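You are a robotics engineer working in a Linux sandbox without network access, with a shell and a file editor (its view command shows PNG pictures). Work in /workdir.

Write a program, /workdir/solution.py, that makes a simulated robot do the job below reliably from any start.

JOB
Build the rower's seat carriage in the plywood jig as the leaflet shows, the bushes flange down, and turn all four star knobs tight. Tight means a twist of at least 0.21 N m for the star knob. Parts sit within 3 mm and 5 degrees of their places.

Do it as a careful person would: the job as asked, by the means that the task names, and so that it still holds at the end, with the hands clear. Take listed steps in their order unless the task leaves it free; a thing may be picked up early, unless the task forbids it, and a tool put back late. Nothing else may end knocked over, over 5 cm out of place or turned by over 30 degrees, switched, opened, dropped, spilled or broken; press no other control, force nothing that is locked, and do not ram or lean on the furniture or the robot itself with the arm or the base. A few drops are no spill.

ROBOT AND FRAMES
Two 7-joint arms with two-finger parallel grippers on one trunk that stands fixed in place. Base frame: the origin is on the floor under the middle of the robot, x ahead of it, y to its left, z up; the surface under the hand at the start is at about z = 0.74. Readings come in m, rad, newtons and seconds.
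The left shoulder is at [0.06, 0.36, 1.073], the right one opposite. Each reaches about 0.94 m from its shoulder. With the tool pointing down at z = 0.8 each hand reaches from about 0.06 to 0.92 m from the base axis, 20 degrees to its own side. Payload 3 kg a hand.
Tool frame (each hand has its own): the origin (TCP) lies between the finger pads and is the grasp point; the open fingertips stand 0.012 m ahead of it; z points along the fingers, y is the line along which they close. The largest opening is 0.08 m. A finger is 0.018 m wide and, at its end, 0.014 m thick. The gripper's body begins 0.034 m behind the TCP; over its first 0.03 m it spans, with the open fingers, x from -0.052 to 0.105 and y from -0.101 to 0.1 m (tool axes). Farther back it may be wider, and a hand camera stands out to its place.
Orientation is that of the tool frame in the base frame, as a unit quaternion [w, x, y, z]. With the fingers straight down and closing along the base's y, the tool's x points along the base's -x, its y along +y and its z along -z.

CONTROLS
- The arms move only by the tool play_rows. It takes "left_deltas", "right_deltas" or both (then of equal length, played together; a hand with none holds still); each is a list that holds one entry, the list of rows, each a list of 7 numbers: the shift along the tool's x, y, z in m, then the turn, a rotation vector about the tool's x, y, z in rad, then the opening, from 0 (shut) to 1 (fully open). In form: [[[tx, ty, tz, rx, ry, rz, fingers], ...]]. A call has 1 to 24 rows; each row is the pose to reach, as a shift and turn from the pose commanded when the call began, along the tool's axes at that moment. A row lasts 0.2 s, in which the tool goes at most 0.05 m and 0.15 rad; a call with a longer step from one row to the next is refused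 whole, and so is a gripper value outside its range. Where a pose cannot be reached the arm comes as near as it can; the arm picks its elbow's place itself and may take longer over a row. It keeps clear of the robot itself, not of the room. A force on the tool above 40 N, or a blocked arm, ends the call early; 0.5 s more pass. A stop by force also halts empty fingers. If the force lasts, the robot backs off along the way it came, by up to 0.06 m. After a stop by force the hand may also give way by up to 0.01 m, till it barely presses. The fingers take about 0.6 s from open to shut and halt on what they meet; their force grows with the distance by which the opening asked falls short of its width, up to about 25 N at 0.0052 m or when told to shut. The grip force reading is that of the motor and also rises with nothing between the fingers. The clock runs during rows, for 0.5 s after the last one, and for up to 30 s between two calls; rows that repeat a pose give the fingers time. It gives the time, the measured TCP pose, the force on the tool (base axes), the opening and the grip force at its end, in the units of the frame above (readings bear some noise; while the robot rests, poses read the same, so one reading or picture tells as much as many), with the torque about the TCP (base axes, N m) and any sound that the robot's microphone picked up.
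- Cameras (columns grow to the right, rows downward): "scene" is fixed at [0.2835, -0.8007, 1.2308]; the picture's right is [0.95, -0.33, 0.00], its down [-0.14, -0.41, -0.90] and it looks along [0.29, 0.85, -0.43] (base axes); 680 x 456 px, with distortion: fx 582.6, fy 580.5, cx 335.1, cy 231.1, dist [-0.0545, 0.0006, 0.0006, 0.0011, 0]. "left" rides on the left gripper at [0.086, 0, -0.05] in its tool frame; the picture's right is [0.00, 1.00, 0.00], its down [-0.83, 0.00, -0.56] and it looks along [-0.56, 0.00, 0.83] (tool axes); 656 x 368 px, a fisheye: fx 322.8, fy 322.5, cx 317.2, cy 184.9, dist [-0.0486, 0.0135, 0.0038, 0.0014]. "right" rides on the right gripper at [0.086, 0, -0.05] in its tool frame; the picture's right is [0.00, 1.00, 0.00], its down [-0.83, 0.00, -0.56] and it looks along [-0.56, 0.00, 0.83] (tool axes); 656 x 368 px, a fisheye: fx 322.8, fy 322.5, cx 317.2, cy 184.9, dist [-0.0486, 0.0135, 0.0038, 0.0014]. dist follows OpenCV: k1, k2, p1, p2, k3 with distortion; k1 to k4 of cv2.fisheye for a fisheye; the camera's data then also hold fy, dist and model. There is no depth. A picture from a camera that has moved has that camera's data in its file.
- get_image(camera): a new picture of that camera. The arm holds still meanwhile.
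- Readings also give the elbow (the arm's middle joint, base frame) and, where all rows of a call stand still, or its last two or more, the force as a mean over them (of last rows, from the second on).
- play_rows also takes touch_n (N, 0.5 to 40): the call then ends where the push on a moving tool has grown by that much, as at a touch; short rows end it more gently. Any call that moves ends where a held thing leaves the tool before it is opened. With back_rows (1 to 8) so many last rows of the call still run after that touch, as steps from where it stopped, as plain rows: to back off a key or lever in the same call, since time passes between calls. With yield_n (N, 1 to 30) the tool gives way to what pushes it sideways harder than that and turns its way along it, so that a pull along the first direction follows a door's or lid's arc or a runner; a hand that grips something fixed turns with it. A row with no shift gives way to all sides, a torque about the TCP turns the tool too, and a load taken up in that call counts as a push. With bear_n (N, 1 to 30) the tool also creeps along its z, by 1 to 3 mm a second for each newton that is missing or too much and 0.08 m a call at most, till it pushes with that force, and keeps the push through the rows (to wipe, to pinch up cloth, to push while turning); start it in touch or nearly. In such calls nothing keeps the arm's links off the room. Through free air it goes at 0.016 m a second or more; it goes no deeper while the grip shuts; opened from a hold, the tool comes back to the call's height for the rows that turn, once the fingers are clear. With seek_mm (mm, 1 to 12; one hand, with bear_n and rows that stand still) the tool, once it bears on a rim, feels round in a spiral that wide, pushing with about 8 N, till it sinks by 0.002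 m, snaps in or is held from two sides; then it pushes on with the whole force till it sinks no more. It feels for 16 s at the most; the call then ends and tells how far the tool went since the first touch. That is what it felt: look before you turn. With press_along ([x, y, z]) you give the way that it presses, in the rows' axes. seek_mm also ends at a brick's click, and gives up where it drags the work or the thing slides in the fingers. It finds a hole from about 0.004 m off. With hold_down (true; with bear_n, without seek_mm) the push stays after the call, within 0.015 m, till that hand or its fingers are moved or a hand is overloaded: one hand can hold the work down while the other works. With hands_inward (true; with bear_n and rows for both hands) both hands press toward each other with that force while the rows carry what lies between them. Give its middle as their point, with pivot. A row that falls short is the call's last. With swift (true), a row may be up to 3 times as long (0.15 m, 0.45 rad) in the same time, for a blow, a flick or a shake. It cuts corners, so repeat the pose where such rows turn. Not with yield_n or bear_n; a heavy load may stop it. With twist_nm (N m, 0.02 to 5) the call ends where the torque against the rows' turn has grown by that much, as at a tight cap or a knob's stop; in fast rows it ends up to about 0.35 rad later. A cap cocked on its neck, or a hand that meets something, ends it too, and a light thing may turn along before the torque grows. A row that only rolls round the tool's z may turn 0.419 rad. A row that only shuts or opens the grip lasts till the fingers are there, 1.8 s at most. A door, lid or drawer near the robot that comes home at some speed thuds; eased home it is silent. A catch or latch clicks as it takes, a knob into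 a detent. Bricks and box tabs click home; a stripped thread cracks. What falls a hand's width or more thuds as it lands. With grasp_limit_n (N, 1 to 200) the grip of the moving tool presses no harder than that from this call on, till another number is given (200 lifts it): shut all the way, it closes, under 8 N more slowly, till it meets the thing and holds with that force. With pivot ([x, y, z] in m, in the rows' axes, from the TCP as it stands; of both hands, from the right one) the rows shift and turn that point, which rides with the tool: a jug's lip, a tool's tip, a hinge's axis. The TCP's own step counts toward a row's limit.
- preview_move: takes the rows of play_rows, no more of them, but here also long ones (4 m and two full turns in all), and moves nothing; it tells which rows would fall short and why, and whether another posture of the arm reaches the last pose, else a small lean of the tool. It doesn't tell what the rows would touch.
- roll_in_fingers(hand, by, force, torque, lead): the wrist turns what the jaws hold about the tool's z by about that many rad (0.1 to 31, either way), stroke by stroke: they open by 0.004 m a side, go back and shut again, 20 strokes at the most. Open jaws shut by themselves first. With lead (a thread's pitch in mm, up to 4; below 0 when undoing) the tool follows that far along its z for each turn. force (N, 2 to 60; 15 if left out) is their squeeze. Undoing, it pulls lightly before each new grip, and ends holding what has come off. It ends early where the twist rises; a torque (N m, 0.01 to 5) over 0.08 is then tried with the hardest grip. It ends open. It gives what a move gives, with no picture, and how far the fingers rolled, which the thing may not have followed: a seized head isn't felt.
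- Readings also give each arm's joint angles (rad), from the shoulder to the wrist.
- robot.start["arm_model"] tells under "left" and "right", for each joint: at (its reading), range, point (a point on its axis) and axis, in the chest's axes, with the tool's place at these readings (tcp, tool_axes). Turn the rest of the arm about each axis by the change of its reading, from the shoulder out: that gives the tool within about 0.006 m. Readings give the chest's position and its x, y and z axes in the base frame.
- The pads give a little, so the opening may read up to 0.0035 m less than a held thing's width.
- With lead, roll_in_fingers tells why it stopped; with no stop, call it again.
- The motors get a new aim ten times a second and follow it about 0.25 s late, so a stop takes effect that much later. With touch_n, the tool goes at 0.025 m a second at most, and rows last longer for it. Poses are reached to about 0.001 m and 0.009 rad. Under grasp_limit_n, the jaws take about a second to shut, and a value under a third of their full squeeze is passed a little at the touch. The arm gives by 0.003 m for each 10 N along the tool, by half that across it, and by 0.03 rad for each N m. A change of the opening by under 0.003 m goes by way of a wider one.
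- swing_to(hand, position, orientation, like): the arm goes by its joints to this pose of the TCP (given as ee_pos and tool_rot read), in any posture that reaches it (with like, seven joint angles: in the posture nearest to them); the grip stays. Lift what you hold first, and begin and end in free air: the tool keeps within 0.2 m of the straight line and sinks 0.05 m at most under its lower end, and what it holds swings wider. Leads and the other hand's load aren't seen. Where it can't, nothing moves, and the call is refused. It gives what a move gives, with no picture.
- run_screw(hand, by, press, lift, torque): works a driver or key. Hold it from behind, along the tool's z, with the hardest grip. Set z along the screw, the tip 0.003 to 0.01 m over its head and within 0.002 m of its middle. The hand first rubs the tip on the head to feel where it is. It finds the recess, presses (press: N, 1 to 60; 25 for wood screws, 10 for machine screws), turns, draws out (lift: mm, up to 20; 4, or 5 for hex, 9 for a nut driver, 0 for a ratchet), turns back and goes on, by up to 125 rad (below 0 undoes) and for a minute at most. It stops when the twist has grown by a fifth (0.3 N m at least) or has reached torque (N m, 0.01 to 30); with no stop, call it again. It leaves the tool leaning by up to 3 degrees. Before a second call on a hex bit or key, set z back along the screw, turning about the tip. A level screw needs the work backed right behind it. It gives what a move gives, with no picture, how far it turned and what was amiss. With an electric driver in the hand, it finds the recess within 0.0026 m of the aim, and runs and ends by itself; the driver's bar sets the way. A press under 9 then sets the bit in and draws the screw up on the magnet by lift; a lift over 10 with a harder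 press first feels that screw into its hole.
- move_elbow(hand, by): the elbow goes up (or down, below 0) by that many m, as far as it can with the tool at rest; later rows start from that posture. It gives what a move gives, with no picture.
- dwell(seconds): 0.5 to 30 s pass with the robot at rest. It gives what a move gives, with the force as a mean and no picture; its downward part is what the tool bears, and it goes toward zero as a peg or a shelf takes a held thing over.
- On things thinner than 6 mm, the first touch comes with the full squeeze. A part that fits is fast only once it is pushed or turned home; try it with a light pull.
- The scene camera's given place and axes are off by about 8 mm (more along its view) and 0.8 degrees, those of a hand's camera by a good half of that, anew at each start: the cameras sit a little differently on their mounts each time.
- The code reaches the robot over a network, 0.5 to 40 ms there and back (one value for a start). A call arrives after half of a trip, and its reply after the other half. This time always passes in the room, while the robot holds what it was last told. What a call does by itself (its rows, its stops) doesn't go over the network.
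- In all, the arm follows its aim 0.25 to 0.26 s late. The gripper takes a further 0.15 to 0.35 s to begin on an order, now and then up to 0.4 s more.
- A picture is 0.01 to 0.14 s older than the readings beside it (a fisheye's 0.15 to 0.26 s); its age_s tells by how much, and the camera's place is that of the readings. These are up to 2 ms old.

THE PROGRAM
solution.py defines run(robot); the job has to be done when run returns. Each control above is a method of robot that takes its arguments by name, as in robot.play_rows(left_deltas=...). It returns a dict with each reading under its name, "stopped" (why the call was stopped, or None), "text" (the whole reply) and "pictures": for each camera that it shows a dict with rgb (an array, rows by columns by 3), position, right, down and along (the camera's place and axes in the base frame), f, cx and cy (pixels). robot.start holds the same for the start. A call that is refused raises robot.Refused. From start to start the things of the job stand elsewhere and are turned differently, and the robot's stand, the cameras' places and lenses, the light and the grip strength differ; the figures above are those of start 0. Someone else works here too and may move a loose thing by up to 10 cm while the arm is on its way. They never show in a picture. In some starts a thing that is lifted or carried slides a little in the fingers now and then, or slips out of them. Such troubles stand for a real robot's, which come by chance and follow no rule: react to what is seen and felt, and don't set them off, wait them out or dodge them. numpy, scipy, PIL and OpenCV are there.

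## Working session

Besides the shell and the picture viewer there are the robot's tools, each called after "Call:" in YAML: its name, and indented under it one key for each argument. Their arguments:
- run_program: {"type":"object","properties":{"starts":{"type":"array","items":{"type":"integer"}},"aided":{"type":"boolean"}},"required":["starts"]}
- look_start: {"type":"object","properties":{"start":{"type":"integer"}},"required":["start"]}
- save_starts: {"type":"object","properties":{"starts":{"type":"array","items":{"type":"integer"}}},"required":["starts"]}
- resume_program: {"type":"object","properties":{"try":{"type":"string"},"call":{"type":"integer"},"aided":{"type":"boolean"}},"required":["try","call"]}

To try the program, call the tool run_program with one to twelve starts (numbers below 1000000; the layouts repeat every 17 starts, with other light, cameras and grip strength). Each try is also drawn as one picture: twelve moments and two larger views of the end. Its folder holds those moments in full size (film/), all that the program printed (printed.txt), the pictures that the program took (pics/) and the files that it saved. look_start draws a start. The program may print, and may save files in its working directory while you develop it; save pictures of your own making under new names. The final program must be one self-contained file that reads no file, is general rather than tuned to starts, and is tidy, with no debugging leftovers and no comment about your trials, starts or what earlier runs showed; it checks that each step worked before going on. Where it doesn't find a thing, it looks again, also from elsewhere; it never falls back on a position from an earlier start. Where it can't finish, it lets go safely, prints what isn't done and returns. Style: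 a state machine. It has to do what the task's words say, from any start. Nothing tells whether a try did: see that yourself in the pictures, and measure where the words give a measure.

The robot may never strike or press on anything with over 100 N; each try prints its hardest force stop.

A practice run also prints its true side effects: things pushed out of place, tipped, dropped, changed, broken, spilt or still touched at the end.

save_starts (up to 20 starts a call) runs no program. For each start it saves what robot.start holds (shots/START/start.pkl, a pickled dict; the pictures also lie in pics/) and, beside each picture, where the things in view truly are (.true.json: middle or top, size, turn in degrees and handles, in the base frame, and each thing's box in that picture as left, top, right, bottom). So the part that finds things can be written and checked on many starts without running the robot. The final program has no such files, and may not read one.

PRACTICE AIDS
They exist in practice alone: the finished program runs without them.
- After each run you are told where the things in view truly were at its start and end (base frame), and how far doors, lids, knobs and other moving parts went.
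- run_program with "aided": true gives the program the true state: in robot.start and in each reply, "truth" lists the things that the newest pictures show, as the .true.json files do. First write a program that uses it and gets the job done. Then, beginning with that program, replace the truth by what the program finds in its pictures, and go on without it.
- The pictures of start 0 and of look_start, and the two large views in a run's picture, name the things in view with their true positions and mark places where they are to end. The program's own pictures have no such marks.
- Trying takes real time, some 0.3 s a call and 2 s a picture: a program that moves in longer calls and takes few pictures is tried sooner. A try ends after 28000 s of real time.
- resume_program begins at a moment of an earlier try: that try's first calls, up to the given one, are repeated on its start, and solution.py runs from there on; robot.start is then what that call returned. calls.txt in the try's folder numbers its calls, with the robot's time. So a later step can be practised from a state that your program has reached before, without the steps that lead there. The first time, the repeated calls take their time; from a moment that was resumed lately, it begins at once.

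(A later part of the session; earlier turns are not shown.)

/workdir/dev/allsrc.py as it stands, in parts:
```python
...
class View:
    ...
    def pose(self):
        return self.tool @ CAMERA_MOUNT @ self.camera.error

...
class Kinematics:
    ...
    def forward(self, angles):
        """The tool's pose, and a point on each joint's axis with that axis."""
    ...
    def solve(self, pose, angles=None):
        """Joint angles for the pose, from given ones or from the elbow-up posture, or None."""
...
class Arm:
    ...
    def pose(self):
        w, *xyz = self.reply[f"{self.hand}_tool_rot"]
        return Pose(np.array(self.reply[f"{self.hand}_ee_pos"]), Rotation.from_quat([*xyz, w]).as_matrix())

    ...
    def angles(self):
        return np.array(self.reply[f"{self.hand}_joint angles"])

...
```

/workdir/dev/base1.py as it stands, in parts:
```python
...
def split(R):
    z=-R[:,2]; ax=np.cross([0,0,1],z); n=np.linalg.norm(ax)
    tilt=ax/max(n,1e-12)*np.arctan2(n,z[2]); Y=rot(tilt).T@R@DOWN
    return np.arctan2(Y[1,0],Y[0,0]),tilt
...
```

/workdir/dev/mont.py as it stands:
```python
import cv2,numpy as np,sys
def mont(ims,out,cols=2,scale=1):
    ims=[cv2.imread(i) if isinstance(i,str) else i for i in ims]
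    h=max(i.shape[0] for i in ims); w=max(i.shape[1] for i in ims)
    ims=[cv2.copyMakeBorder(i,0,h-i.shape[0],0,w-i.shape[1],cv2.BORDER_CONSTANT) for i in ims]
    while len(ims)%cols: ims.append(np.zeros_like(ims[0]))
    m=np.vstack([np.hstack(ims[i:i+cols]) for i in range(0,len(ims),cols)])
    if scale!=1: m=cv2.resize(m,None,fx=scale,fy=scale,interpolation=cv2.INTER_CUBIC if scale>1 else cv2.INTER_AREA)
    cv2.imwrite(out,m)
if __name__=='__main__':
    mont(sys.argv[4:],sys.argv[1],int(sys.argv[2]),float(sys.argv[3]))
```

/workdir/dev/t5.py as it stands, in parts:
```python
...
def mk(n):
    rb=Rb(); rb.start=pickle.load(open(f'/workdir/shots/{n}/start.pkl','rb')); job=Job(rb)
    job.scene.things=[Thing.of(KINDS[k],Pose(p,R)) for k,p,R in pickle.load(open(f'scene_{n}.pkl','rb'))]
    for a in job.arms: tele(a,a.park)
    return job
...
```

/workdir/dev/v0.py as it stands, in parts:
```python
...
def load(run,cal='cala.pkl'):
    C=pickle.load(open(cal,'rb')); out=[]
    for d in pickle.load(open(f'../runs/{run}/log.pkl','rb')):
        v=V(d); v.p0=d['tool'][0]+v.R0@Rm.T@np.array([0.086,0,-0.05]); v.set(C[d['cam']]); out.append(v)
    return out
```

```bash
cd /workdir; cat src/m7*.py; cat dev/t5.py dev/util.py dev/t7.py
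```

```text
# ---------------------------------------------------------------------------------------------
# The job

TIGHTENING_TORQUE, PROOF_TORQUE = 0.32, 0.25
MOST_TROUBLES, MOST_PICKS = 30, 60


class Job:
    """The state machine. Each state is a method that returns the next one, or None at the end."""

    def __init__(self, robot):
        self.arms = [Arm(robot, hand) for hand in HANDS]
        self.scene = Scene()
        self.planner = Planner(self.scene, self.arms)
        self.slots = leaflet_steps()
        self.pick = self.slot = None
        self.troubles = self.picks = self.surveys = self.misses = 0

    def run(self):
        state = self.find_jig
        while state:
            try:
                state = state()
            except Trouble as trouble:
                print(f"In {state.__name__}: {trouble}.")
                self.troubles += 1
                state = self.recover if self.troubles < MOST_TROUBLES else self.finish

    # Helpers

    def open_slots(self, kind=None):
        """The empty slots of a kind, or else of the step that is due."""
        empty = [slot for slot in self.slots if not slot.filled]
        return [slot for slot in empty if slot.kind is (kind or empty[0].kind)]

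    def travel(self, arm, goal):
        """Takes an arm to a pose, after the other one has made way."""
        if arm is not self.arm:
            self.travel(self.arm, self.arm.park)
            self.arm = arm
        route = self.planner.route(arm, goal)
        if route is None:
            raise Trouble(f"the {arm.hand} arm has no clear way to {goal.p.round(3)}")
        arm.move(*route)

    def view_of(self, arm, point, yaw=0.0, distance=0.23):
        """A list with one view of the point, or an empty one if the arm can't get there."""
        for pose in islice(self.planner.vantages(arm, point, yaw, distance), 3):
            if arm is not self.arm or self.planner.route(arm, pose):
                self.travel(arm, pose)
                return [arm.look()]
        return []

    def measure_load(self):
        """Looks how the part sits in the fingers, in case it has slid."""
        arm = self.arm
        view = arm.look()
        part = carried(arm.load, view.tool)
        fit(part, [view], [0.003, 0.0003, 0.003, 0.005, 0.08, 0.01], reaches=(12, 8, 5, 3, 2, 1.5), axes=view.tool.R)
        seen = view.tool.inverse() @ part.pose
        TRACE('load', (seen.apply(part.shape.middle) - arm.load.middle) * 1000, turn_vector(seen.R @ arm.load.pose.R.T), match(part, [view]))
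        slid = np.linalg.norm(seen.apply(part.shape.corners) - arm.load.pose.apply(part.shape.corners), axis=1).max()
        if slid > 0.004:
            arm.load.pose = seen

    # States

    def find_jig(self):
        """Looks for the jig from one place after another."""
        left, right = self.arms
        for arm in (right, left):
            arm.move(arm.park)
        for x, y in ((0.62, 0.04), (0.62, 0.16), (0.62, -0.08), (0.72, 0.04), (0.52, 0.04)):
            views = self.view_of(left, np.array([x, y, TABLE_Z]), distance=0.32)
            spots = tiles((x, y), 0.18, 0.24)
            self.scene.search(JIG, JIG.rests, [(tile, views) for tile in spots], views, LIKELY)
            if self.scene.jig:
                return self.calibrate
        raise Trouble("the jig is not to be seen")

    def calibrate(self):
        """Finds how each camera sits on its mount, and the jig's exact place, from views all round it."""
        jig = self.scene.jig
        for arm in self.arms:
            side, views = SIDE[arm.hand], []
            for yaw, pitch, x, y in ((0, 0.3, 0, 0), (0, 0, -0.02, 0.09), (0, 0, -0.02, -0.07), (0, -0.25, 0, 0),
                                     (0.8, 0.1, -0.02, 0.02), (-0.8, 0.1, 0, 0), (-1.6, 0, 0, 0),
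                                     (-1.6, 0.1, -0.09, 0), (-2.4, 0.3, 0, 0), (-3.1, 0.35, 0, 0)):
                R = tool_down(side * yaw, pitch)
                pose = Pose(jig.pose.p + (x, side * y, 0.025) - R @ CAMERA_MOUNT.apply(0.225 * Z), R)
                if self.planner.reaches(arm, [pose]):
                    self.travel(arm, pose)
                    views.append(arm.look())
            fit(jig, views, [0.01, 0.01, 0.001, 1e-4, 1e-4, 0.05], reaches=(20, 14, 10, 6, 4, 3, 2, 2, 1.5, 1.5),
                camera=arm.camera)
            TRACE('jig', jig.pose.p, turn_vector(jig.pose.R), match(jig, views))
            if match(jig, views)[0] < LIKELY:
                self.scene.things.clear()
                raise Trouble("the jig doesn't look the same from all sides")
        return self.survey

    def survey(self):
        """Looks over the whole table, each time from somewhat other places."""
        centre, views = self.scene.jig.pose.p, []
        shift = 0.03 * np.array([-(self.surveys % 2), (self.surveys + 1) % 3 - 1, 0])
        self.surveys += 1
        for arm in sorted(self.arms, key=lambda arm: arm is not self.arm):
            for row, y in enumerate((0.09, 0.27, 0.43)):
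                for x in (0.07, -0.1, -0.27)[::(-1) ** row]:
                    poses = (Pose(centre + shift + (x - back, SIDE[arm.hand] * y, 0.25), tool_down(0, pitch))
                             for pitch, back in ((0.25, 0), (0.1, 0.03), (0, 0.06), (0, 0.1)))
                    pose = next((pose for pose in poses if self.planner.reaches(arm, [pose])), None)
                    if pose:
                        self.travel(arm, pose)
                        views.append(arm.look())
        self.scene.update(views, centre + 0.015 * X, 0.36, 0.555)
        TRACE('survey', [(t.kind.name, t.middle.round(3).tolist(), round(t.score, 2)) for t in self.scene.things if t.score < 0.55 or t.pose.R[2, 2] < 0.9999], 'missing', [k.name for k in FIXTURES + PARTS if self.scene.missing(k)])
        return self.choose

    def choose(self):
        """Decides which thing to pick next."""
        if all(slot.filled for slot in self.slots) or self.picks >= MOST_PICKS:
            return self.finish
        slots = self.open_slots()
        self.pick = self.rescue() or self.next_pick(self.scene.loose(slots[0].kind), slots)
        if self.pick:
            return self.approach
        print(f"No {slots[0].kind.name} can be picked; looking again.")
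        self.misses += 1
        return self.survey if self.misses < 4 else self.finish

    def rescue(self):
        """A pick that moves a knob away while the carriage doesn't wall it in yet."""
        carriage = Body(FINISHED_CARRIAGE, self.scene.jig.pose)
        for knob in self.scene.loose(KNOB) if self.open_slots(COVER) else ():
            if carriage.gap(knob, 0.1) < 0.1 and not self.planner.direct(knob, self.open_slots(KNOB), [carriage]):
                pick = self.planner.detour(knob, self.open_slots(KNOB))
                if pick:
                    return pick
        return None

    def next_pick(self, things, slots):
        """A pick that mounts one of the things, else one that sets it up again or clears its neighbourhood."""
        things = sorted(things, key=lambda thing: np.linalg.norm(thing.middle - self.arm.aim.p))
        neighbours = [other for thing in things for kind in PARTS for other in self.scene.loose(kind)
                      if other not in things and thing.gap(other, 0.08) < 0.08]
        picks = chain((self.planner.direct(thing, slots) for thing in things),
                      (self.planner.detour(thing, self.open_slots(thing.kind)) for thing in things + neighbours))
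        return next(filter(None, picks), None)

    def approach(self):
        """Looks at the chosen thing from close by, and plans again with what shows."""
        arm, thing, tool = self.pick.arm, self.pick.thing, self.pick.grip.tool
        self.picks += 1
        yaw = arm.kinematics.yaw_and_lean(tool)[0]
        views = self.view_of(arm, thing.anchor, yaw + 0.7 * np.sign(-0.8 * SIDE[arm.hand] - yaw))
        self.travel(arm, tool.backed(0.06))
        views.append(arm.look())
        self.scene.update(views, thing.middle, 0.15, 0.15)
        TRACE('approach', thing.score, [match(thing, [view], self.scene.others(thing))[0].round(2) for view in views], len(views))
        if thing not in self.scene.things or match(thing, views[-1:], self.scene.others(thing))[0] < 0.2:
            print(f"The {thing.kind.name} is no longer where it was.")
            return self.survey if self.scene.missing(thing.kind) else self.choose
        self.pick = self.planner.again(self.pick)
        return self.grasp if self.pick else self.choose

    def grasp(self):
        """Takes the thing and lifts it off the table."""
        pick, arm = self.pick, self.arm
        arm.open_to(pick.opening)
        arm.move(pick.grip.tool.backed(0.05))
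        if arm.feel(pick.grip.tool):
            raise Trouble(f"the hand met something on its way to the {pick.thing.kind.name}")
        arm.settle()
        error = (arm.pose.inverse() @ pick.grip.tool).p * (1, 0, 1)
        arm.shut()
        TRACE('grasp', pick.thing.kind.name, pick.thing.middle, pick.thing.score, arm.hand, arm.kinematics.yaw_and_lean(pick.grip.tool), error * 1000, arm.opening)
        if abs(arm.opening - pick.grip.width) > 0.004:
            raise Trouble(f"the fingers shut to {arm.opening:.3f} m, not on the {pick.thing.kind.name}")
        self.scene.things.remove(pick.thing)
        arm.load, arm.load_width = Thing.of(pick.grip.load.kind, pick.grip.load.pose.moved(error)), arm.opening
        arm.look()  # TRACE
        arm.move(arm.aim.moved(0.03 * Z), step=0.01)
        arm.look()  # TRACE
        return self.mount

    def mount(self):
        """Carries the part to its slot and lowers it home."""
        arm, slots = self.arm, self.open_slots()
        for height in (0.022, 0.004):
            plan = arm.load.kind is slots[0].kind and self.planner.mounting(arm, arm.load, arm.load_width, slots, self.slot)
            if not plan:
                self.slot = None
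                return self.set_down
            self.slot, seat = plan
            if height > 0.01:
                self.travel(arm, seat.moved((STUD_TOP - self.slot.place[2] + height) * Z))
                self.measure_load()
        arm.move(seat.moved((STUD_TOP - self.slot.place[2] + 0.01) * Z), step=0.01)
        if arm.feel(seat.moved((self.slot.entry + 0.005) * Z)):
            raise Trouble(f"the {arm.load.kind.name} met something above its place")
        arm.settle()
        arm.feel(seat.moved(-0.004 * Z))
        TRACE('felt', (arm.pose.p - seat.p) * 1000)
        if arm.load.kind is KNOB or arm.pose.p[2] - seat.p[2] > 0.0015:
            arm.seek()
            TRACE('sought', (arm.pose.p - seat.p) * 1000)
        if arm.load.kind is KNOB:
            if abs(arm.pose.p[2] - seat.p[2] - 0.007) > 0.004:
                raise Trouble("the knob doesn't sit on its stud")
            return self.tighten
        if arm.pose.p[2] - seat.p[2] > 0.003:
            raise Trouble(f"the {arm.load.kind.name} doesn't go home")
        arm.open_to(arm.load_width + 0.01)
        return self.inspect

    def tighten(self):
        """Screws the knob down, and proves it tight with a twist."""
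        arm, rolled = self.arm, 0.0
        arm.load = None
        for _ in range(5):
            arm.call("roll_in_fingers", hand=arm.hand, by=31, force=15, torque=TIGHTENING_TORQUE, lead=THREAD_PITCH * 1000)
            TRACE('roll', arm.pose.p, [l for l in arm.reply['text'].split('\n') if l.startswith(('fingers', 'str', 'stop'))])
            arm.aim, arm.asked = arm.pose, arm.opening
            if "twist" in arm.reply["text"]:
                break
        before = arm.pose
        arm.shut()
        stop = arm.play([arm.aim @ Pose(np.zeros(3), turn(0.02 * i * Z)) for i in range(1, 16)], twist_nm=PROOF_TORQUE)
        TRACE('proof', stop, turn_vector(before.R.T @ arm.pose.R), arm.reply[arm.hand + '_ft_torque'], arm.opening)
        arm.open_to(0.04)
        if not stop:
            raise Trouble("the knob doesn't get tight")
        return self.inspect

    def inspect(self):
        """Draws back from the slot and looks whether the part sits in it."""
        arm, slot = self.arm, self.slot
        arm.move(arm.aim.moved((self.scene.jig.pose.p[2] + 0.13 - arm.aim.p[2]) * Z), step=0.015)
        arm.open_to(WIDEST)
        views = [arm.look()]
        part = self.scene.at_slot(slot, views)
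        TRACE('inspect', slot.kind.name, (part.pose.p - self.scene.jig.pose.apply(slot.place)) * 1000, part.score)
        self.slot = None
        if part.score < FAINT:
            print(f"The {slot.kind.name} is not in its place.")
            return self.survey
        slot.filled = part.mounted = abs(part.pose.p[2] - self.scene.jig.pose.apply(slot.place)[2]) < 0.003
        self.scene.things.append(part)
        return self.choose

    def set_down(self):
        """Stands the held part on a free spot, as fit for mounting as the grip allows."""
        arm, kind = self.arm, self.arm.load.kind
        self.measure_load()
        spots = self.planner.free_spots(arm.aim.p, None)
        tools = (self.planner.put_down(arm, arm.load, arm.load_width, up, spots, self.open_slots(kind) if assured else None)
                 for up, assured in ways_to_stand(kind))
        tool = next(filter(None, tools), None) or self.pick.grip.tool
        TRACE('set down', kind.name, tool.p, arm.kinematics.yaw_and_lean(tool))
        self.travel(arm, tool.moved(0.03 * Z))
        arm.feel(tool.moved(-0.012 * Z), 3)
        TRACE('touched', (arm.pose.p - tool.p) * 1000)
        self.scene.things.append(carried(arm.load, arm.pose))
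        arm.open_to(arm.load_width + 0.014)
        arm.move(arm.aim.backed(0.05), step=0.01)
        arm.open_to(WIDEST)
        self.scene.update([arm.look()], self.scene.things[-1].middle, 0.06, 0.06)
        return self.choose

    def recover(self):
        """Gets the hand clear after a trouble, and takes up the work from what it finds."""
        arm = self.arm
        if not self.scene.jig:
            return self.find_jig
        if not arm.holds_load:
            arm.open_to(max(arm.opening, arm.load_width) + 0.008)
        arm.feel(arm.aim.moved(max(0.0, TABLE_Z + 0.16 - arm.aim.p[2]) * Z), 15)
        if arm.load:
            self.slot = None
            return self.set_down
        arm.open_to(WIDEST)
        return self.inspect if self.slot else self.survey

    def finish(self):
        """Takes the hands away and reports."""
        self.travel(self.arm, self.arm.park)
        undone = [slot.kind.name for slot in self.slots if not slot.filled]
        print("Not mounted: " + ", ".join(undone) + "." if undone else "The seat carriage is built.")


def run(robot):
    Job(robot).run()
from util import *
FAILS=[]
class Rb:
    class Refused(Exception): pass
KINDS={k.name:k for k in FIXTURES+PARTS}
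def mk(n):
    rb=Rb(); rb.start=pickle.load(open(f'/workdir/shots/{n}/start.pkl','rb')); job=Job(rb)
    job.scene.things=[Thing.of(KINDS[k],Pose(p,R)) for k,p,R in pickle.load(open(f'scene_{n}.pkl','rb'))]
    for a in job.arms: tele(a,a.park)
    return job
def tele(a,P):
    a.reply=dict(a.reply); q=a.kinematics.solve(P); a.aim=P
    if q is not None: a.reply[a.hand+'_joint angles']=q
def go(job,a,P,tag,out):
    r=job.planner.route(a,P)
    if r is None: out.append(f'NOROUTE:{tag}'); FAILS.append((a.hand,a.aim,P,list(job.scene.things),a.load,a.angles))
    elif len(r)>3: out.append(f'via:{tag}')
    tele(a,P)
def play(job):
    out=[]
    for it in range(22):
        if all(s.filled for s in job.slots): break
        t=time.time(); slots=job.open_slots(); p=job.rescue(); res=bool(p); p=p or job.next_pick(job.scene.loose(slots[0].kind),slots)
        if not p: out.append('STUCK '+slots[0].kind.name); break
        a=p.arm
        if a is not job.arm: go(job,job.arm,job.arm.park,'park',out); job.arm=a
        yaw=a.kinematics.yaw_and_lean(p.grip.tool)[0]; v=next(job.planner.vantages(a,p.thing.anchor,yaw+0.7*np.sign(-0.8*SIDE[a.hand]-yaw)),None)
        if v is None: out.append('novantage')
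        else: go(job,a,v,'vantage',out)
        go(job,a,p.grip.tool.backed(0.06),'hover',out)
        if not job.planner.again(p): out.append('AGAINFAIL')
        job.scene.things.remove(p.thing); a.load=p.grip.load; a.reply=dict(a.reply); a.reply[a.hand+'_opening']=p.grip.width; tele(a,p.grip.tool.moved(0.03*Z))
        k=p.thing.kind; m=k is slots[0].kind and job.planner.mounting(a,a.load,p.grip.width,slots); mg=round((p.opening-p.grip.width-0.008)*1000)
        if m:
            slot,seat=m; go(job,a,seat.moved((STUD_TOP-slot.place[2]+0.022)*Z),'mount',out); th=carried(a.load,seat); th.mounted=slot.filled=True; a.load=None; job.scene.things.append(th); tele(a,seat.moved((0.87-seat.p[2])*Z))
            out.append(k.name.split()[0][:2]+a.hand[0].upper()+(str(mg) if mg<12 else '')+('' if p.for_mounting else '*'))
        else:
            spots=job.planner.free_spots(a.aim.p,None)
            tool=next(filter(None,(job.planner.put_down(a,a.load,p.grip.width,up,spots,job.open_slots(k) if sl else None) for up,sl in ways_to_stand(k))),None)
            if tool is None: out.append('NOPUT'); break
            go(job,a,tool.moved(0.03*Z),'put',out); th=carried(a.load,tool); a.load=None; job.scene.things.append(th); tele(a,tool.backed(0.05))
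            out.append(f"[{'rescue ' if res else ''}{k.name} {a.hand} m{mg} {p.thing.middle[:2].round(2)} tilt {np.degrees(np.arccos(min(1,-p.grip.tool.R[2,2]))):.0f}->{np.degrees(np.arccos(min(1,-tool.R[2,2]))):.0f} at {th.middle[:2].round(2)} up {th.pose.R[2,2]:.1f} {time.time()-t:.0f}s]")
    return out
if __name__=='__main__':
    for n in sys.argv[1:]:
        t=time.time(); out=play(mk(n)); print(n,f'{time.time()-t:.0f}s',' '.join(out),flush=True)
import os; os.environ["OMP_NUM_THREADS"]="1"; os.environ["OPENBLAS_NUM_THREADS"]="1"
import sys,pickle,glob,time,os,importlib,numpy as np,cv2
sys.path.insert(0,'/workdir/dev')
from mont import mont
np.set_printoptions(precision=4,suppress=True,linewidth=170)
src=''.join(open(f).read()+'\n\n' for f in sorted(glob.glob('/workdir/src/m*.py')))
exec(compile(src,'allsrc','exec'))
open('/workdir/dev/allsrc.py','w').write(src)
def loadviews(run):
    L=pickle.load(open(glob.glob(f'/workdir/runs/{run}/log.pkl')[-1],'rb')); cams={h:Camera() for h in HANDS}; vs=[]
    for d in L:
        if d['cam']=='scene': continue
        v=View(d,cams[d['cam']],np.array(d['tool'][0]),d.get('opening',0.08)); v.d=d; v.name=d['name']; vs.append(v)
    return vs,cams
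def truth(vs):
    T={}
    for v in vs:
        for t in v.d.get('truth') or []: T[(t['name'],tuple(t['centre']))]=t
    return list(T.values())
def overlay(v,bodies,scale=2,at=None,half=60,gain=1.0):
    im=np.clip(v.d['rgb'][...,::-1]*float(gain),0,255).astype(np.uint8); o=np.zeros(2)
    if at is not None:
        c=v.project(at).round().astype(int); o=c-half
        im=cv2.getRectSubPix(im,(2*half+1,2*half+1),tuple(map(float,c)))
    im=cv2.resize(im,None,fx=scale,fy=scale,interpolation=cv2.INTER_CUBIC)
    for b in bodies:
        ol=v.outline(b,[x for x in bodies if x is not b])
        if ol is None: continue
        for p in (ol.pixels-o+0.5)*scale-0.5: cv2.circle(im,tuple((p*16).astype(int)),12 if scale<3 else 18,(0,255,0),-1,cv2.LINE_AA,4)
    return im
def mosaic(vs,z=0.74,x=(0.2,1.15),y=(-0.75,0.8),res=0.0012):
    Xg,Yg=np.meshgrid(np.arange(x[1],x[0],-res),np.arange(y[1],y[0],-res),indexing='ij'); P=np.stack([Xg,Yg,np.full_like(Xg,z)],-1)
    best=np.full(Xg.shape,1e9); out=np.zeros((*Xg.shape,3),np.float32)
    for v in vs:
        uv=v.project(P).astype(np.float32); d=np.linalg.norm(P-v.pose.p,axis=-1)+10*~v.read(v.usable,uv)
        im=cv2.remap(v.colour,uv[...,0],uv[...,1],cv2.INTER_LINEAR); m=(d<best)&(d<5); out[m]=im[m]; best[m]=d[m]
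    return np.clip(out*128,0,255).astype(np.uint8)[...,::-1].copy()
KN={'flanged bush':BUSH,'large roller':LARGE_ROLLER,'small roller':SMALL_ROLLER,'seat block':BLOCK,'cover plate':COVER,'star knob':KNOB,'peg board':PEG_BOARD,'plate rest':PLATE_REST,'leaflet':LEAFLET,'axle plate':JIG}
def calibrated(run):
    vs,cams=loadviews(run); T=truth(vs)
    J=[np.array(t['centre']) for t in T if t['name']=='axle plate'][0]
    jig=Thing.of(JIG,Pose(J*[1,1,0]+[0,0,0.74]))
    for h in HANDS:
        cv=[v for v in vs if v.name=='cal' and v.camera is cams[h]]
        if cv: fit(jig,cv,[0.01,0.01,0.001,1e-4,1e-4,0.05],reaches=(14,10,6,4,3,2,2,1.5,1.5),camera=cams[h])
    return vs,cams,T,jig
def true_thing(t):
    k=KN[t['name']]; yaw=np.radians(t['yaw'])+(0 if k in(KNOB,) else np.pi/2)
    if k is LEAFLET: yaw=np.radians(t['yaw'])+np.pi/2
    c=np.array(t['centre']); P=k.resting(k.rests[0],yaw,c*[1,1,0]+[0,0,t['foot_top_z'][0] if k is not JIG else 0.74])
    th=Thing.of(k,P); th.pose=P.moved((c-th.middle)*[1,1,0]); return th
def TRACE(*a): print(*a)
cv2.setNumThreads(1)
from t5 import *
def why(job,a,P,q=None):
    q=a.kinematics.solve(P,q)
    if q is None: return 'ik'
    c,r=a.kinematics.links(q)
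    if (c[:,2]-r).min()<TABLE_Z+0.01: return f'table{(c[:,2]-r).argmin()}'
    for b in job.planner.obstacles(a):
        if b.shape.radius>0.1 and (b.distance(c)-r).min()<0.005: return f'{(getattr(getattr(b,"kind",None),"name",None) or ("wall" if b.shape is WALLS else "body"))[:4]}{(b.distance(c)-r).argmin()}'
    return '.'
if __name__=='__main__':
    job=mk(7); pl=job.planner; a=job.arms[0]
    for t in job.scene.of_kind(KNOB): print(t.middle)
    print(job.scene.jig.pose.p, job.scene.of_kind(LEAFLET)[0].pose.p)
    b=[t for t in job.scene.of_kind(BUSH) if t.pose.R[2,2]<0.5][0]
    gs=[g for g in grips_on(b,False) if standing(g.load,g.width,Z)]
    for g in gs: st=standing(g.load,g.width,Z)@g.load.pose.inverse(); print(np.degrees(np.arccos(-g.tool.R[2,2])),g.back,st.p,lowest(hand_at(st,0.028)))
    g=gs[0]; st=standing(g.load,g.width,Z)
    for spot in [(0.42,0),(0.5,0.2),(0.5,0.4),(0.6,0.3),(0.7,0.3),(0.42,0.3)]:
        o=[]
        for yaw in np.arange(16)*FULL/16:
            tool=Pose(np.array([*spot,TABLE_Z]),turn(yaw*Z))@st@g.load.pose.inverse()
            o.append((round(np.degrees(np.arctan2(tool.R[1,2],tool.R[0,2]))),why(job,a,tool)))
        print(spot,' '.join(f'{d}:{w}' for d,w in sorted(o)))
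    job=mk(3); play(job)
    for h,s,P,th,load,q in FAILS: print(h,s.p,s.R[:,2],P.p,P.R[:,2], job.arms[0].kinematics.yaw_and_lean(s),job.arms[0].kinematics.yaw_and_lean(P))
```

```bash
cd /workdir; cat dev/a2.py dev/a1.py; ls runs | tail -30; ls dev/*.pkl *.pkl 2>/dev/null; ls runs/011_start13 runs/012_start5; cat runs/011_start13/printed.txt | cut -c1-260 | head -150
```

```text
from t5 import *
for run in sys.argv[1:]:
    C=pickle.load(open(f'/workdir/runs/{run}/calls.pkl','rb')); job=mk(int(run.split('start')[1]))
    worst=[]
    for i,c in enumerate(C[:716 if run.endswith('16') else 660]):
        if 'text' not in c: print(i,'refused',c['stack']); continue
        if c['name']=='play_rows':
            h='left' if 'left_deltas' in c['args'] else 'right'; a=job.arms[h=='right']; a.reply=c
            q=a.kinematics.solve(a.pose)
            el=a.kinematics.forward(q)[1][3] if q is not None else np.zeros(3)
            worst.append((np.linalg.norm(el-c[h+'_elbow']),i,h,a.pose.p,a.angles.round(2),None if q is None else q.round(2)))
            extra=[l for l in c['text'].split('\n') if not l.startswith(('clock','left_','right_','chest','stops so'))]
            if extra and ('seek' in c['stack'] or 'mount' not in c['stack'] and 'set_down' not in c['stack']): print(i,c['stack'][1:4],[e[:170] for e in extra])
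    print(np.percentile([w[0] for w in worst],[50,75,90,99]))
    last=-99
    for w in sorted([w for w in worst if w[0]>0.13],key=lambda w:w[1]):
        if w[1]>last+25: print(*w); last=w[1]
from util import *
KINDS={k.name:k for k in FIXTURES+PARTS}; TN={v:k for k,v in KN.items()}
for run in sys.argv[1:]:
    L=pickle.load(open(f'/workdir/runs/{run}/log.pkl','rb')); line=''
    for i,d in enumerate(L):
        if not d['load'] or (run.endswith('2') and i>128) or i>148: continue
        k=KINDS[d['load'][0]]; load=Thing.of(k,Pose(*d['load'][1:])); tool=Pose(*d['tool'])
        ts=[t for t in d['truth'] if t['name']==TN[k]]
        if not ts: line+=' | none'; continue
        t=min(ts,key=lambda t:np.linalg.norm(tool.local(np.array(t['centre']))-load.middle))
        e=(tool.local(np.array(t['centre']))-load.middle)*1000
        exp=np.degrees(np.arccos(min(1,(tool@load.pose).R[2,2])))
        line+=f" | {e.round(1)} t{t['tilt']-exp:.0f}"
        if d['name']=='measure_load': print(i,k.name[:8],d['cam'][0],line); line=''
002_start0
003_start0
004_start0
005_start0
006_start0
007_start0
008_start1
008_start2
008_start5
008_start7
009_start0
009_start10
009_start11
009_start12
009_start13
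009_start15
009_start16
009_start3
009_start4
009_start6
009_start8
009_start9
010_start0
011_start13
012_start0
012_start14
012_start16
012_start2
012_start5
012_start7
dev/cal0.pkl
dev/cal1.pkl
dev/cala.pkl
dev/calb.pkl
dev/calc.pkl
dev/scene_0.pkl
dev/scene_1.pkl
dev/scene_10.pkl
dev/scene_11.pkl
dev/scene_12.pkl
dev/scene_13.pkl
dev/scene_15.pkl
dev/scene_16.pkl
dev/scene_2.pkl
dev/scene_3.pkl
dev/scene_4.pkl
dev/scene_5.pkl
dev/scene_6.pkl
dev/scene_7.pkl
dev/scene_8.pkl
dev/scene_9.pkl
runs/011_start13:
calls.txt
film
film.png
log.pkl
pics
printed.txt
solution.py

runs/012_start5:
calls.pkl
calls.txt
film
film.png
log.pkl
pics
printed.txt
solution.py
[  36 v11] jig [0.607 0.1   0.74 ] [ 0.    -0.     0.001] [0.689]
[  72 v21] jig [0.607 0.1   0.74 ] [ 0. -0.  0.] [0.684]
[ 150 v39] survey [('jig', [0.608, 0.1, 0.783], np.float64(0.38)), ('leaflet', [0.906, 0.087, 0.873], np.float64(0.75)), ('cover plate', [0.784, -0.26, 0.758], np.float64(0.84))] missing ['plate rest']
[ 171 v41] grasp bush [0.591 0.345 0.766] 0.5495 left (0.00222 [-0. -0.  0.]) [-0.088  0.    -0.002] 0.0129
[ 176 v42] load [-1.132  0.206  0.436] [-0.001  0.002 -0.   ] [0.447]
[ 185 v42] felt [-0.603 -0.212 -0.104]
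[ 189 v43] inspect bush [-0.115 -0.256  0.179] 0.6432
[ 201 v45] grasp bush [0.742 0.167 0.766] 0.6492 left (0.4359 [ 0. -0.  0.]) [-0.106 -0.     0.001] 0.0131
[ 209 v46] load [-0.63   0.165 -0.048] [-0.001 -0.001 -0.   ] [0.412]
[ 218 v46] felt [-0.097  0.401  0.193]
[ 223 v47] inspect bush [0.155 0.199 0.143] 0.6154
[ 234 v49] grasp bush [0.456 0.231 0.766] 0.6716 left (0.1474 [-0. -0.  0.]) [-0.011  0.     0.   ] 0.0126
[ 242 v50] load [-0.606  0.243  0.62 ] [-0.001  0.011 -0.   ] [0.429]
[ 255 v50] felt [ 0.182 -0.274  0.495]
[ 259 v51] inspect bush [-0.005 -0.023  0.464] 0.6594
[ 270 v53] grasp bush [0.749 0.228 0.766] 0.5722 left (0.1491 [-0.  0.  0.]) [ 0.205 -0.     0.2  ] 0.013
[ 275 v54] load [-0.839  0.194  0.252] [-0.001  0.003 -0.   ] [0.442]
[ 288 v54] felt [-0.897  0.256  0.095]
[ 293 v55] inspect bush [-0.013 -0.044 -0.715] 0.6839
[ 306 v57] grasp large roller [0.745 0.037 0.764] 0.7535 left (-0.499 [-0. -0.  0.]) [-0.059 -0.    -0.5  ] 0.0432
[ 313 v58] load [-1.037  0.329  1.399] [-0.002  0.032  0.001] [0.327]
[ 322 v58] felt [ 0.9   -0.269 -0.664]
[ 326 v59] inspect large roller [-0.414 -0.093  0.436] 0.7084
[ 340 v61] grasp large roller [ 0.451 -0.365  0.764] 0.729 right (0.07893 [-0. -0.  0.]) [-0.526 -0.    -0.4  ] 0.0427
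[ 348 v62] load [ 0.578 -0.014 -0.684] [ 0.001  0.004 -0.   ] [0.657]
[ 359 v62] felt [ 0.027  0.295 -0.205]
[ 362 v63] inspect large roller [-0.357 -0.055  0.837] 0.8601
[ 374 v65] grasp small roller [ 0.407 -0.218  0.764] 0.9095 right (0.009904 [ 0. -0.  0.]) [-0.206  0.    -0.198] 0.0273
[ 381 v66] load [ 1.528  0.066 -1.02 ] [-0.   -0.02  0.  ] [0.704]
[ 392 v66] felt [-0.297 -1.066  1.042]
[ 396 v67] inspect small roller [ 0.236 -0.468  0.663] 0.8469
[ 408 v69] grasp small roller [ 0.523 -0.311  0.764] 0.9023 right (-0.07594 [-0. -0.  0.]) [ 0.072  0.    -0.199] 0.0276
[ 416 v70] load [ 0.475  0.153 -0.742] [-0.001 -0.019 -0.   ] [0.781]
[ 429 v70] felt [-0.25   0.418 -0.306]
[ 435 v71] inspect small roller [-0.37   0.444  0.828] 0.7858
[ 452 v73] grasp seat block [0.549 0.324 0.765] 0.8533 left (-1.536 [ 0. -0.  0.]) [-0.368 -0.    -0.697] 0.0215
[ 457 v74] load [-0.181  0.065  0.183] [0.002 0.015 0.003] [0.47]
[ 468 v74] felt [0.296 0.259 0.092]
[ 473 v75] inspect seat block [ 0.111  0.143 -0.534] 0.8627
[ 489 v77] grasp cover plate [ 0.784 -0.26   0.758] 0.8701 right (2.992 [ 0.136 -0.017  0.   ]) [0.366 0.    0.319] 0.0179
[ 497 v78] load [-0.306  0.456 -1.286] [-0.01   0.016  0.006] [0.429]
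[ 505 v78] felt [-0.096 -0.229 -0.367]
[ 509 v79] inspect cover plate [-0.192 -0.145 -0.397] 0.8221
[ 521 v81] grasp star knob [0.431 0.097 0.751] 0.4349 left (-0.3585 [ 0.  0. -0.]) [ 0.088 -0.    -0.302] 0
In grasp: the fingers shut to 0.000 m, not on the star knob.
[ 581 v99] survey [('jig', [0.608, 0.1, 0.783], np.float64(0.38)), ('leaflet', [0.906, 0.087, 0.873], np.float64(0.75))] missing []
[ 598 v101] grasp star knob [0.388 0.06  0.751] 0.8488 left (-0.3606 [ 0.  0. -0.]) [-0.378  0.     0.1  ] 0.0284
[ 604 v102] load [ 0.294  0.077 -0.896] [ 0.    -0.006  0.   ] [0.402]
[ 611 v102] felt [-0.2  0.2  6.9]
[ 621 v102] sought [0.2 0.4 6.9]
[ 703 v102] roll [0.636 0.175 0.839] ['fingers rolled: 17.977', 'strokes: 7']
[ 793 v102] roll [0.636 0.176 0.836] ['fingers rolled: 15.708', 'strokes: 6']
[ 827 v102] roll [0.635 0.175 0.835] ['fingers rolled: 1.117', 'strokes: 3', 'stopped: the twist at the wrist rose to the torque asked for']
[ 832 v102] proof stopped in row 3 (left hand): the torque grew by the amount asked; the commanded pose is now the measured one [-0.002 -0.001  0.008] [0.03, 0.07, -0.07] 0.0281
[ 837 v103] inspect star knob [ 0.487 -0.048 -0.994] 0.8168
[ 851 v105] grasp star knob [0.695 0.399 0.76 ] 0.7746 left (1.481 [-0.  0.  0.]) [ 0.223  0.    -0.199] 0.0281
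[ 859 v106] load [ 1.151  0.178 -1.621] [-0.    -0.014 -0.   ] [0.379]
[ 869 v106] felt [-0.4 -0.8  8.9]
[ 878 v106] sought [-1.   1.   8.4]
In mount: the knob doesn't sit on its stud.
[ 883 v107] load [ 0.364  0.039 -0.261] [ 0.    -0.015  0.   ] [0.352]
[ 883 v107] set down star knob [0.42  0.039 0.756] (-1.178 [ 0.013  0.006 -0.   ])
[ 889 v107] touched [-0.29  -0.394  2.04 ]
[ 905 v110] grasp star knob [0.419 0.039 0.753] 0.7587 left (-0.1207 [ 0.001 -0.003  0.   ]) [0.323 0.    0.058] 0.0283
[ 910 v111] load [ 0.5    0.191 -0.073] [-0.    -0.016  0.001] [0.365]
[ 922 v111] felt [-0.4  0.7  8.8]
[ 930 v111] sought [-1.2  0.6  8.8]
In mount: the knob doesn't sit on its stud.
[ 936 v112] load [-1.432  0.081  1.942] [ 0.     0.024 -0.   ] [0.631]
[ 936 v112] set down star knob [0.419 0.041 0.76 ] (-1.178 [-0.022 -0.009  0.   ])
[ 942 v112] touched [-0.317  0.303  0.329]
[ 957 v115] grasp star knob [0.42  0.041 0.75 ] 0.836 left (-0.1202 [-0.002  0.009  0.   ]) [ 0.19   0.    -0.129] 0.0283
[ 962 v116] load [ 0.147  0.076 -1.186] [ 0.    -0.001 -0.001] [0.366]
[ 977 v116] felt [-0.1 -0.8 10.5]
[1012 v116] sought [-1.2  0.7  9.6]
In mount: the knob doesn't sit on its stud.
[1018 v117] load [ 1.485  0.211 -1.605] [-0.     0.032  0.001] [0.377]
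[1018 v117] set down star knob [0.42  0.039 0.756] (-1.177 [-0.03  -0.012  0.   ])
[1022 v117] touched [ 0.1 -3.3  0.7]
[1036 v120] grasp star knob [0.421 0.036 0.75 ] 0.8356 left (-0.1251 [ 0.004  0.021 -0.   ]) [-0.322  0.     0.442] 0.028
[1041 v121] load [-0.022  0.118 -1.215] [-0.    -0.017 -0.001] [0.346]
In mount: the star knob met something above its place.
[1048 v122] load [ 0.394  0.095 -1.145] [ 0.    -0.001  0.001] [0.359]
[1048 v122] set down star knob [0.42  0.04  0.758] (-1.178 [ 0.  0. -0.])
[1052 v122] touched [ 0.423  1.202 -0.742]
[1065 v125] grasp star knob [0.42  0.041 0.75 ] 0.8331 left (-0.1384 [-0.     0.001  0.   ]) [ 0.353 -0.     0.815] 0.0278
[1070 v126] load [ 0.703  0.125 -1.839] [-0.     0.004 -0.001] [0.364]
In mount: the star knob met something above its place.
[1079 v127] load [ 1.01   0.14  -0.168] [0.    0.03  0.001] [0.371]
[1079 v127] set down star knob [0.42  0.039 0.757] (-1.179 [-0.004 -0.001  0.   ])
[1083 v127] touched [-0.88   1.402  0.92 ]
[1095 v130] grasp star knob [0.419 0.042 0.75 ] 0.8306 left (-0.1352 [ 0.005  0.01  -0.   ]) [0.033 0.    0.086] 0.0282
[1101 v131] load [ 0.873  0.145 -2.324] [-0.    -0.021 -0.001] [0.358]
In mount: the star knob met something above its place.
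[1111 v132] load [ 0.946  0.124 -0.121] [-0.     0.029  0.001] [0.388]
[1111 v132] set down star knob [0.42  0.039 0.756] (-1.179 [ 0.02   0.008 -0.   ])
[1116 v132] touched [ 0.349 -1.614  1.158]
[1131 v135] grasp star knob [0.419 0.039 0.75 ] 0.8321 left (-0.1325 [ 0.012  0.016 -0.   ]) [-0.242  0.     0.806] 0.0284
[1136 v136] load [-0.709  0.118 -0.72 ] [-0.    -0.014 -0.   ] [0.351]
[1149 v136] felt [ 0.  -0.4  9.8]
[1172 v136] sought [-0.4 -0.9  5.9]
[1244 v136] roll [0.568 0.148 0.838] ['fingers rolled: 17.977', 'strokes: 7']
[1407 v136] roll [0.569 0.148 0.835] ['fingers rolled: 15.708', 'strokes: 6']
[1442 v136] roll [0.569 0.148 0.834] ['fingers rolled: 1.518', 'strokes: 3', 'stopped: the twist at the wrist rose to the torque asked for']
[1447 v136] proof stopped in row 3 (left hand): the torque grew by the amount asked; the commanded pose is now the measured one [-0.004  0.001  0.019] [0.23, -0.22, -0.29] 0.0283
[1454 v137] inspect star knob [ 0.04  -0.032 -0.878] 0.7541
[1466 v139] grasp star knob [0.443 0.366 0.751] 0.8051 left (-0.1422 [ 0.  0. -0.]) [ 0.511  0.    -0.702] 0.0279
[1473 v140] load [-0.179  0.112 -0.799] [-0.    -0.005  0.   ] [0.401]
[1482 v140] felt [ 0.  -0.   6.8]
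[1515 v140] sought [-1.2  0.4  6.7]
[1591 v140] roll [0.635 0.025 0.839] ['fingers rolled: 18.151', 'strokes: 7']
[1665 v140] roll [0.635 0.025 0.835] ['fingers rolled: 15.708', 'strokes: 6']
[1708 v140] roll [0.635 0.025 0.834] ['fingers rolled: 1.536', 'strokes: 3', 'stopped: the twist at the wrist rose to the torque asked for']
[1716 v140] proof stopped in row 3 (left hand): the torque grew by the amount asked; the commanded pose is now the measured one [0.004 0.002 0.006] [0.01, 0.13, -0.21] 0.0298
[1727 v141] inspect star knob [-0.013 -0.088 -0.648] 0.8177
[1745 v143] grasp star knob [0.792 0.434 0.751] 0.7846 left (0.0785 [ 0. -0.  0.]) [ 0.381 -0.     0.003] 0.0282
[1752 v144] load [ 0.065  0.103 -1.073] [ 0.    -0.012  0.   ] [0.386]
[1756 v144] felt [-0.7  0.6  6.8]
[1762 v144] sought [-1.   0.6  6.8]
[1848 v144] roll [0.568 0.052 0.838] ['fingers rolled: 18.326', 'strokes: 7']
[1939 v144] roll [0.569 0.052 0.834] ['fingers rolled: 15.708', 'strokes: 6']
[1973 v144] roll [0.568 0.052 0.834] ['fingers rolled: 0.733', 'strokes: 2', 'stopped: the twist at the wrist rose to the torque asked for']
[1980 v144] proof stopped in row 2 (left hand): the torque grew by the amount asked; the commanded pose is now the measured one [0.    0.    0.008] [-0.08, -0.11, -0.15] 0.0283
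[1985 v145] inspect star knob [-0.06 -0.24 -0.8 ] 0.8109
The seat carriage is built.
[1986 v145] end 1748 troubles 7 picks 21
```

```bash
cd /workdir/dev; cat > a2.py <<'E'
from t5 import *
for run in sys.argv[1:]:
    C=pickle.load(open(f'/workdir/runs/{run}/calls.pkl','rb')); job=mk(int(run.split('start')[1]))
    worst=[]
    for i,c in enumerate(C[:760]):
        if 'text' not in c: print(i,'refused',c['stack']); continue
        if c['name']=='play_rows':
            h='left' if 'left_deltas' in c['args'] else 'right'; a=job.arms[h=='right']; a.reply=c
            q=a.kinematics.solve(a.pose)
            el=a.kinematics.forward(q)[1][3] if q is not None else np.zeros(3)
            worst.append((round(np.linalg.norm(el-c[h+'_elbow']),3),i,h,a.pose.p,a.angles.round(2),None if q is None else q.round(2)))
            extra=[l for l in c['text'].split('\n') if not l.startswith(('clock','left_','right_','chest','stops so')) and 'joints allow' not in l]
            if extra and ('seek' in c['stack'] or 'mount' not in c['stack'] and 'set_down' not in c['stack']): print(i,c['stack'][1:4],[e[:230] for e in extra])
    print(np.percentile([w[0] for w in worst],[50,75,90,99]))
    last=-99
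    for w in sorted([w for w in worst if w[0]>0.1],key=lambda w:w[1]):
        if w[1]>last+40: print(*w); last=w[1]
E
timeout 200 python3 a2.py 012_start16 012_start2 | cut -c1-420 | head -80; python3 - <<'E'
import pickle
C=pickle.load(open('/workdir/runs/012_start16/calls.pkl','rb'))
print(C[100]['text']); print(C[100].keys())
s=pickle.load(open('/workdir/shots/0/start.pkl','rb')); print(s['arm_model']['left'])
E
```

```text
255 ['play', 'seek', 'mount'] ['the right tool went since the first touch: [-0.0003, -0.0001, -0.053]', 'stopped in row 4 (right hand): it sank and bears again, or is held from two sides; the commanded pose is now the measured one']
578 ['play', 'feel', 'grasp'] ["stopped in row 13 (left hand): the force on the tool changed by as much as was asked; the commanded pose now lies on the row's line, as far along as the tool got"]
672 ['play', 'seek', 'mount'] ['the left tool went since the first touch: [-0.0005, 0.0007, -0.0004]']
712 ['play', 'seek', 'mount'] ['the right tool went since the first touch: [0.001, -0.0001, 0.0]', 'stopped in row 4 (right hand): it sank and bears again, or is held from two sides; the commanded pose is now the measured one']
[0.019 0.037 0.064 0.092]
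397 ['play', 'seek', 'mount'] ['the right tool went since the first touch: [-0.0003, 0.0001, -0.0481]', 'stopped in row 4 (right hand): it sank and bears again, or is held from two sides; the commanded pose is now the measured one']
474 ['play', 'seek', 'mount'] ['the right tool went since the first touch: [-0.0012, -0.0011, 0.0001]', 'stopped in row 4 (right hand): it sank and bears again, or is held from two sides; the commanded pose is now the measured one']
616 ['play', 'seek', 'mount'] ['the right tool went since the first touch: [0.0013, -0.0001, -0.002]', 'stopped in row 4 (right hand): it sank and bears again, or is held from two sides; the commanded pose is now the measured one']
656 ['play', 'seek', 'mount'] ['the left tool went since the first touch: [-0.0005, 0.0004, 0.0]', 'stopped in row 4 (left hand): it sank and bears again, or is held from two sides; the commanded pose is now the measured one']
[0.056  0.08   0.096  0.1316]
0.107 35 left [0.3701 0.3449 1.0448] [-0.38 -0.82  0.42  2.81  0.34  1.12 -0.36] [ 0.05 -0.76 -0.    2.82  0.    1.06 -0.08]
0.137 123 left [0.3606 0.3608 1.0497] [-0.52 -0.89  0.49  2.81  0.41  1.2  -0.36] [-0.   -0.79 -0.    2.82  0.    1.11 -0.  ]
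0.101 172 left [0.8038 0.1723 0.7945] [-0.18  1.18  0.72  1.18 -0.92  1.02 -1.78] [ 0.29  1.02 -0.04  1.23 -0.11  0.82 -2.1 ]
0.108 284 left [0.6188 0.0478 0.8015] [-0.04  0.78  0.59  1.82 -0.63  0.74  0.38] [ 0.51  0.67 -0.    1.85 -0.    0.63 -0.  ]
0.108 553 left [0.3588 0.3581 1.0504] [-0.41 -0.86  0.39  2.82  0.32  1.17 -0.27] [ 0.01 -0.8   0.    2.83  0.    1.12  0.01]
0.108 644 left [0.6872 0.0743 0.8666] [-0.14  0.82  0.7   1.6  -0.62  0.96 -0.27] [ 0.43  0.67 -0.    1.63 -0.    0.84 -0.61]
clock: 117.8
left_ee_pos: [0.5574, 0.0402, 0.9895]
left_tool_rot: [-0.125, 0.0, 0.992, 0.001]
left_ft_force: [0.4, 0.5, 0.0]
left_mean force: [0.17, 0.09, 0.09]
left_ft_torque: [0.0, 0.01, 0.0]
left_opening: 0.0799
left_gripper_force: 0.0
left_joint angles: [-0.155, 0.445, 0.785, 1.801, -0.178, 1.232, 0.688]
left_elbow: [0.254, 0.331, 1.3343]
right_ee_pos: [0.3608, -0.3589, 1.0491]
right_tool_rot: [-0.001, 0.001, 1.0, 0.001]
right_ft_force: [0.5, -0.3, 0.0]
right_mean force: [-0.33, -0.11, 0.01]
right_ft_torque: [-0.02, -0.02, 0.02]
right_opening: 0.08
right_gripper_force: 0.0
right_joint angles: [0.049, -0.794, -0.045, 2.826, -0.033, 1.112, 0.033]
right_elbow: [-0.1025, -0.3726, 1.3508]
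chest position: [0.0, -0.0002, 1.0729]
chest axes: [[1.0, 0.0, 0.0], [0.0, 1.0, 0.0], [0.0, 0.0, 1.0]]
dict_keys(['name', 'args', 'stack', 'stopped', 'text', 'clock', 'left_ee_pos', 'left_tool_rot', 'left_ft_force', 'left_mean force', 'left_ft_torque', 'left_opening', 'left_gripper_force', 'left_joint angles', 'left_elbow', 'right_ee_pos', 'right_tool_rot', 'right_ft_force', 'right_mean force', 'right_ft_torque', 'right_opening', 'right_gripper_force', 'right_joint angles', 'right_elbow', 'chest position', 'chest axes', 'truth'])
{'at': [0.01833, -0.00873, -0.00192, 2.17712, 0.0, 0.9732, 0.01693], 'range': [[-2.86234, 2.86234], [-1.72788, 1.72788], [-2.86234, 2.86234], [0.10472, 3.03687], [-2.86234, 2.86234], [-0.57596, 3.12414], [-3.64774, 2.07694]], 'point': [[0.06, 0.36, 0.0], [0.06, 0.36, 0.0], [0.0572, 0.36, 0.316], [0.1397, 0.3587, 0.3167], [0.5036, 0.3527, 0.1689], [0.5036, 0.3527, 0.1689], [0.5916, 0.3512, 0.0619]], 'axis': [[0.0, 0.0, -1.0], [0.0183, 0.9998, 0.0], [0.0087, -0.0002, -1.0], [0.0165, 0.9999, 0.0], [-0.8266, 0.0137, 0.5626], [0.0165, 0.9999, 0.0], [-0.0001, 0.0, 1.0]], 'slides': [False, False, False, False, False, False, False], 'tcp': [0.5916, 0.3512, -0.0381], 'tool_axes': [[-1.0, -0.0004, -0.0001], [-0.0004, 1.0, 0.0], [0.0001, 0.0, -1.0]]}
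```

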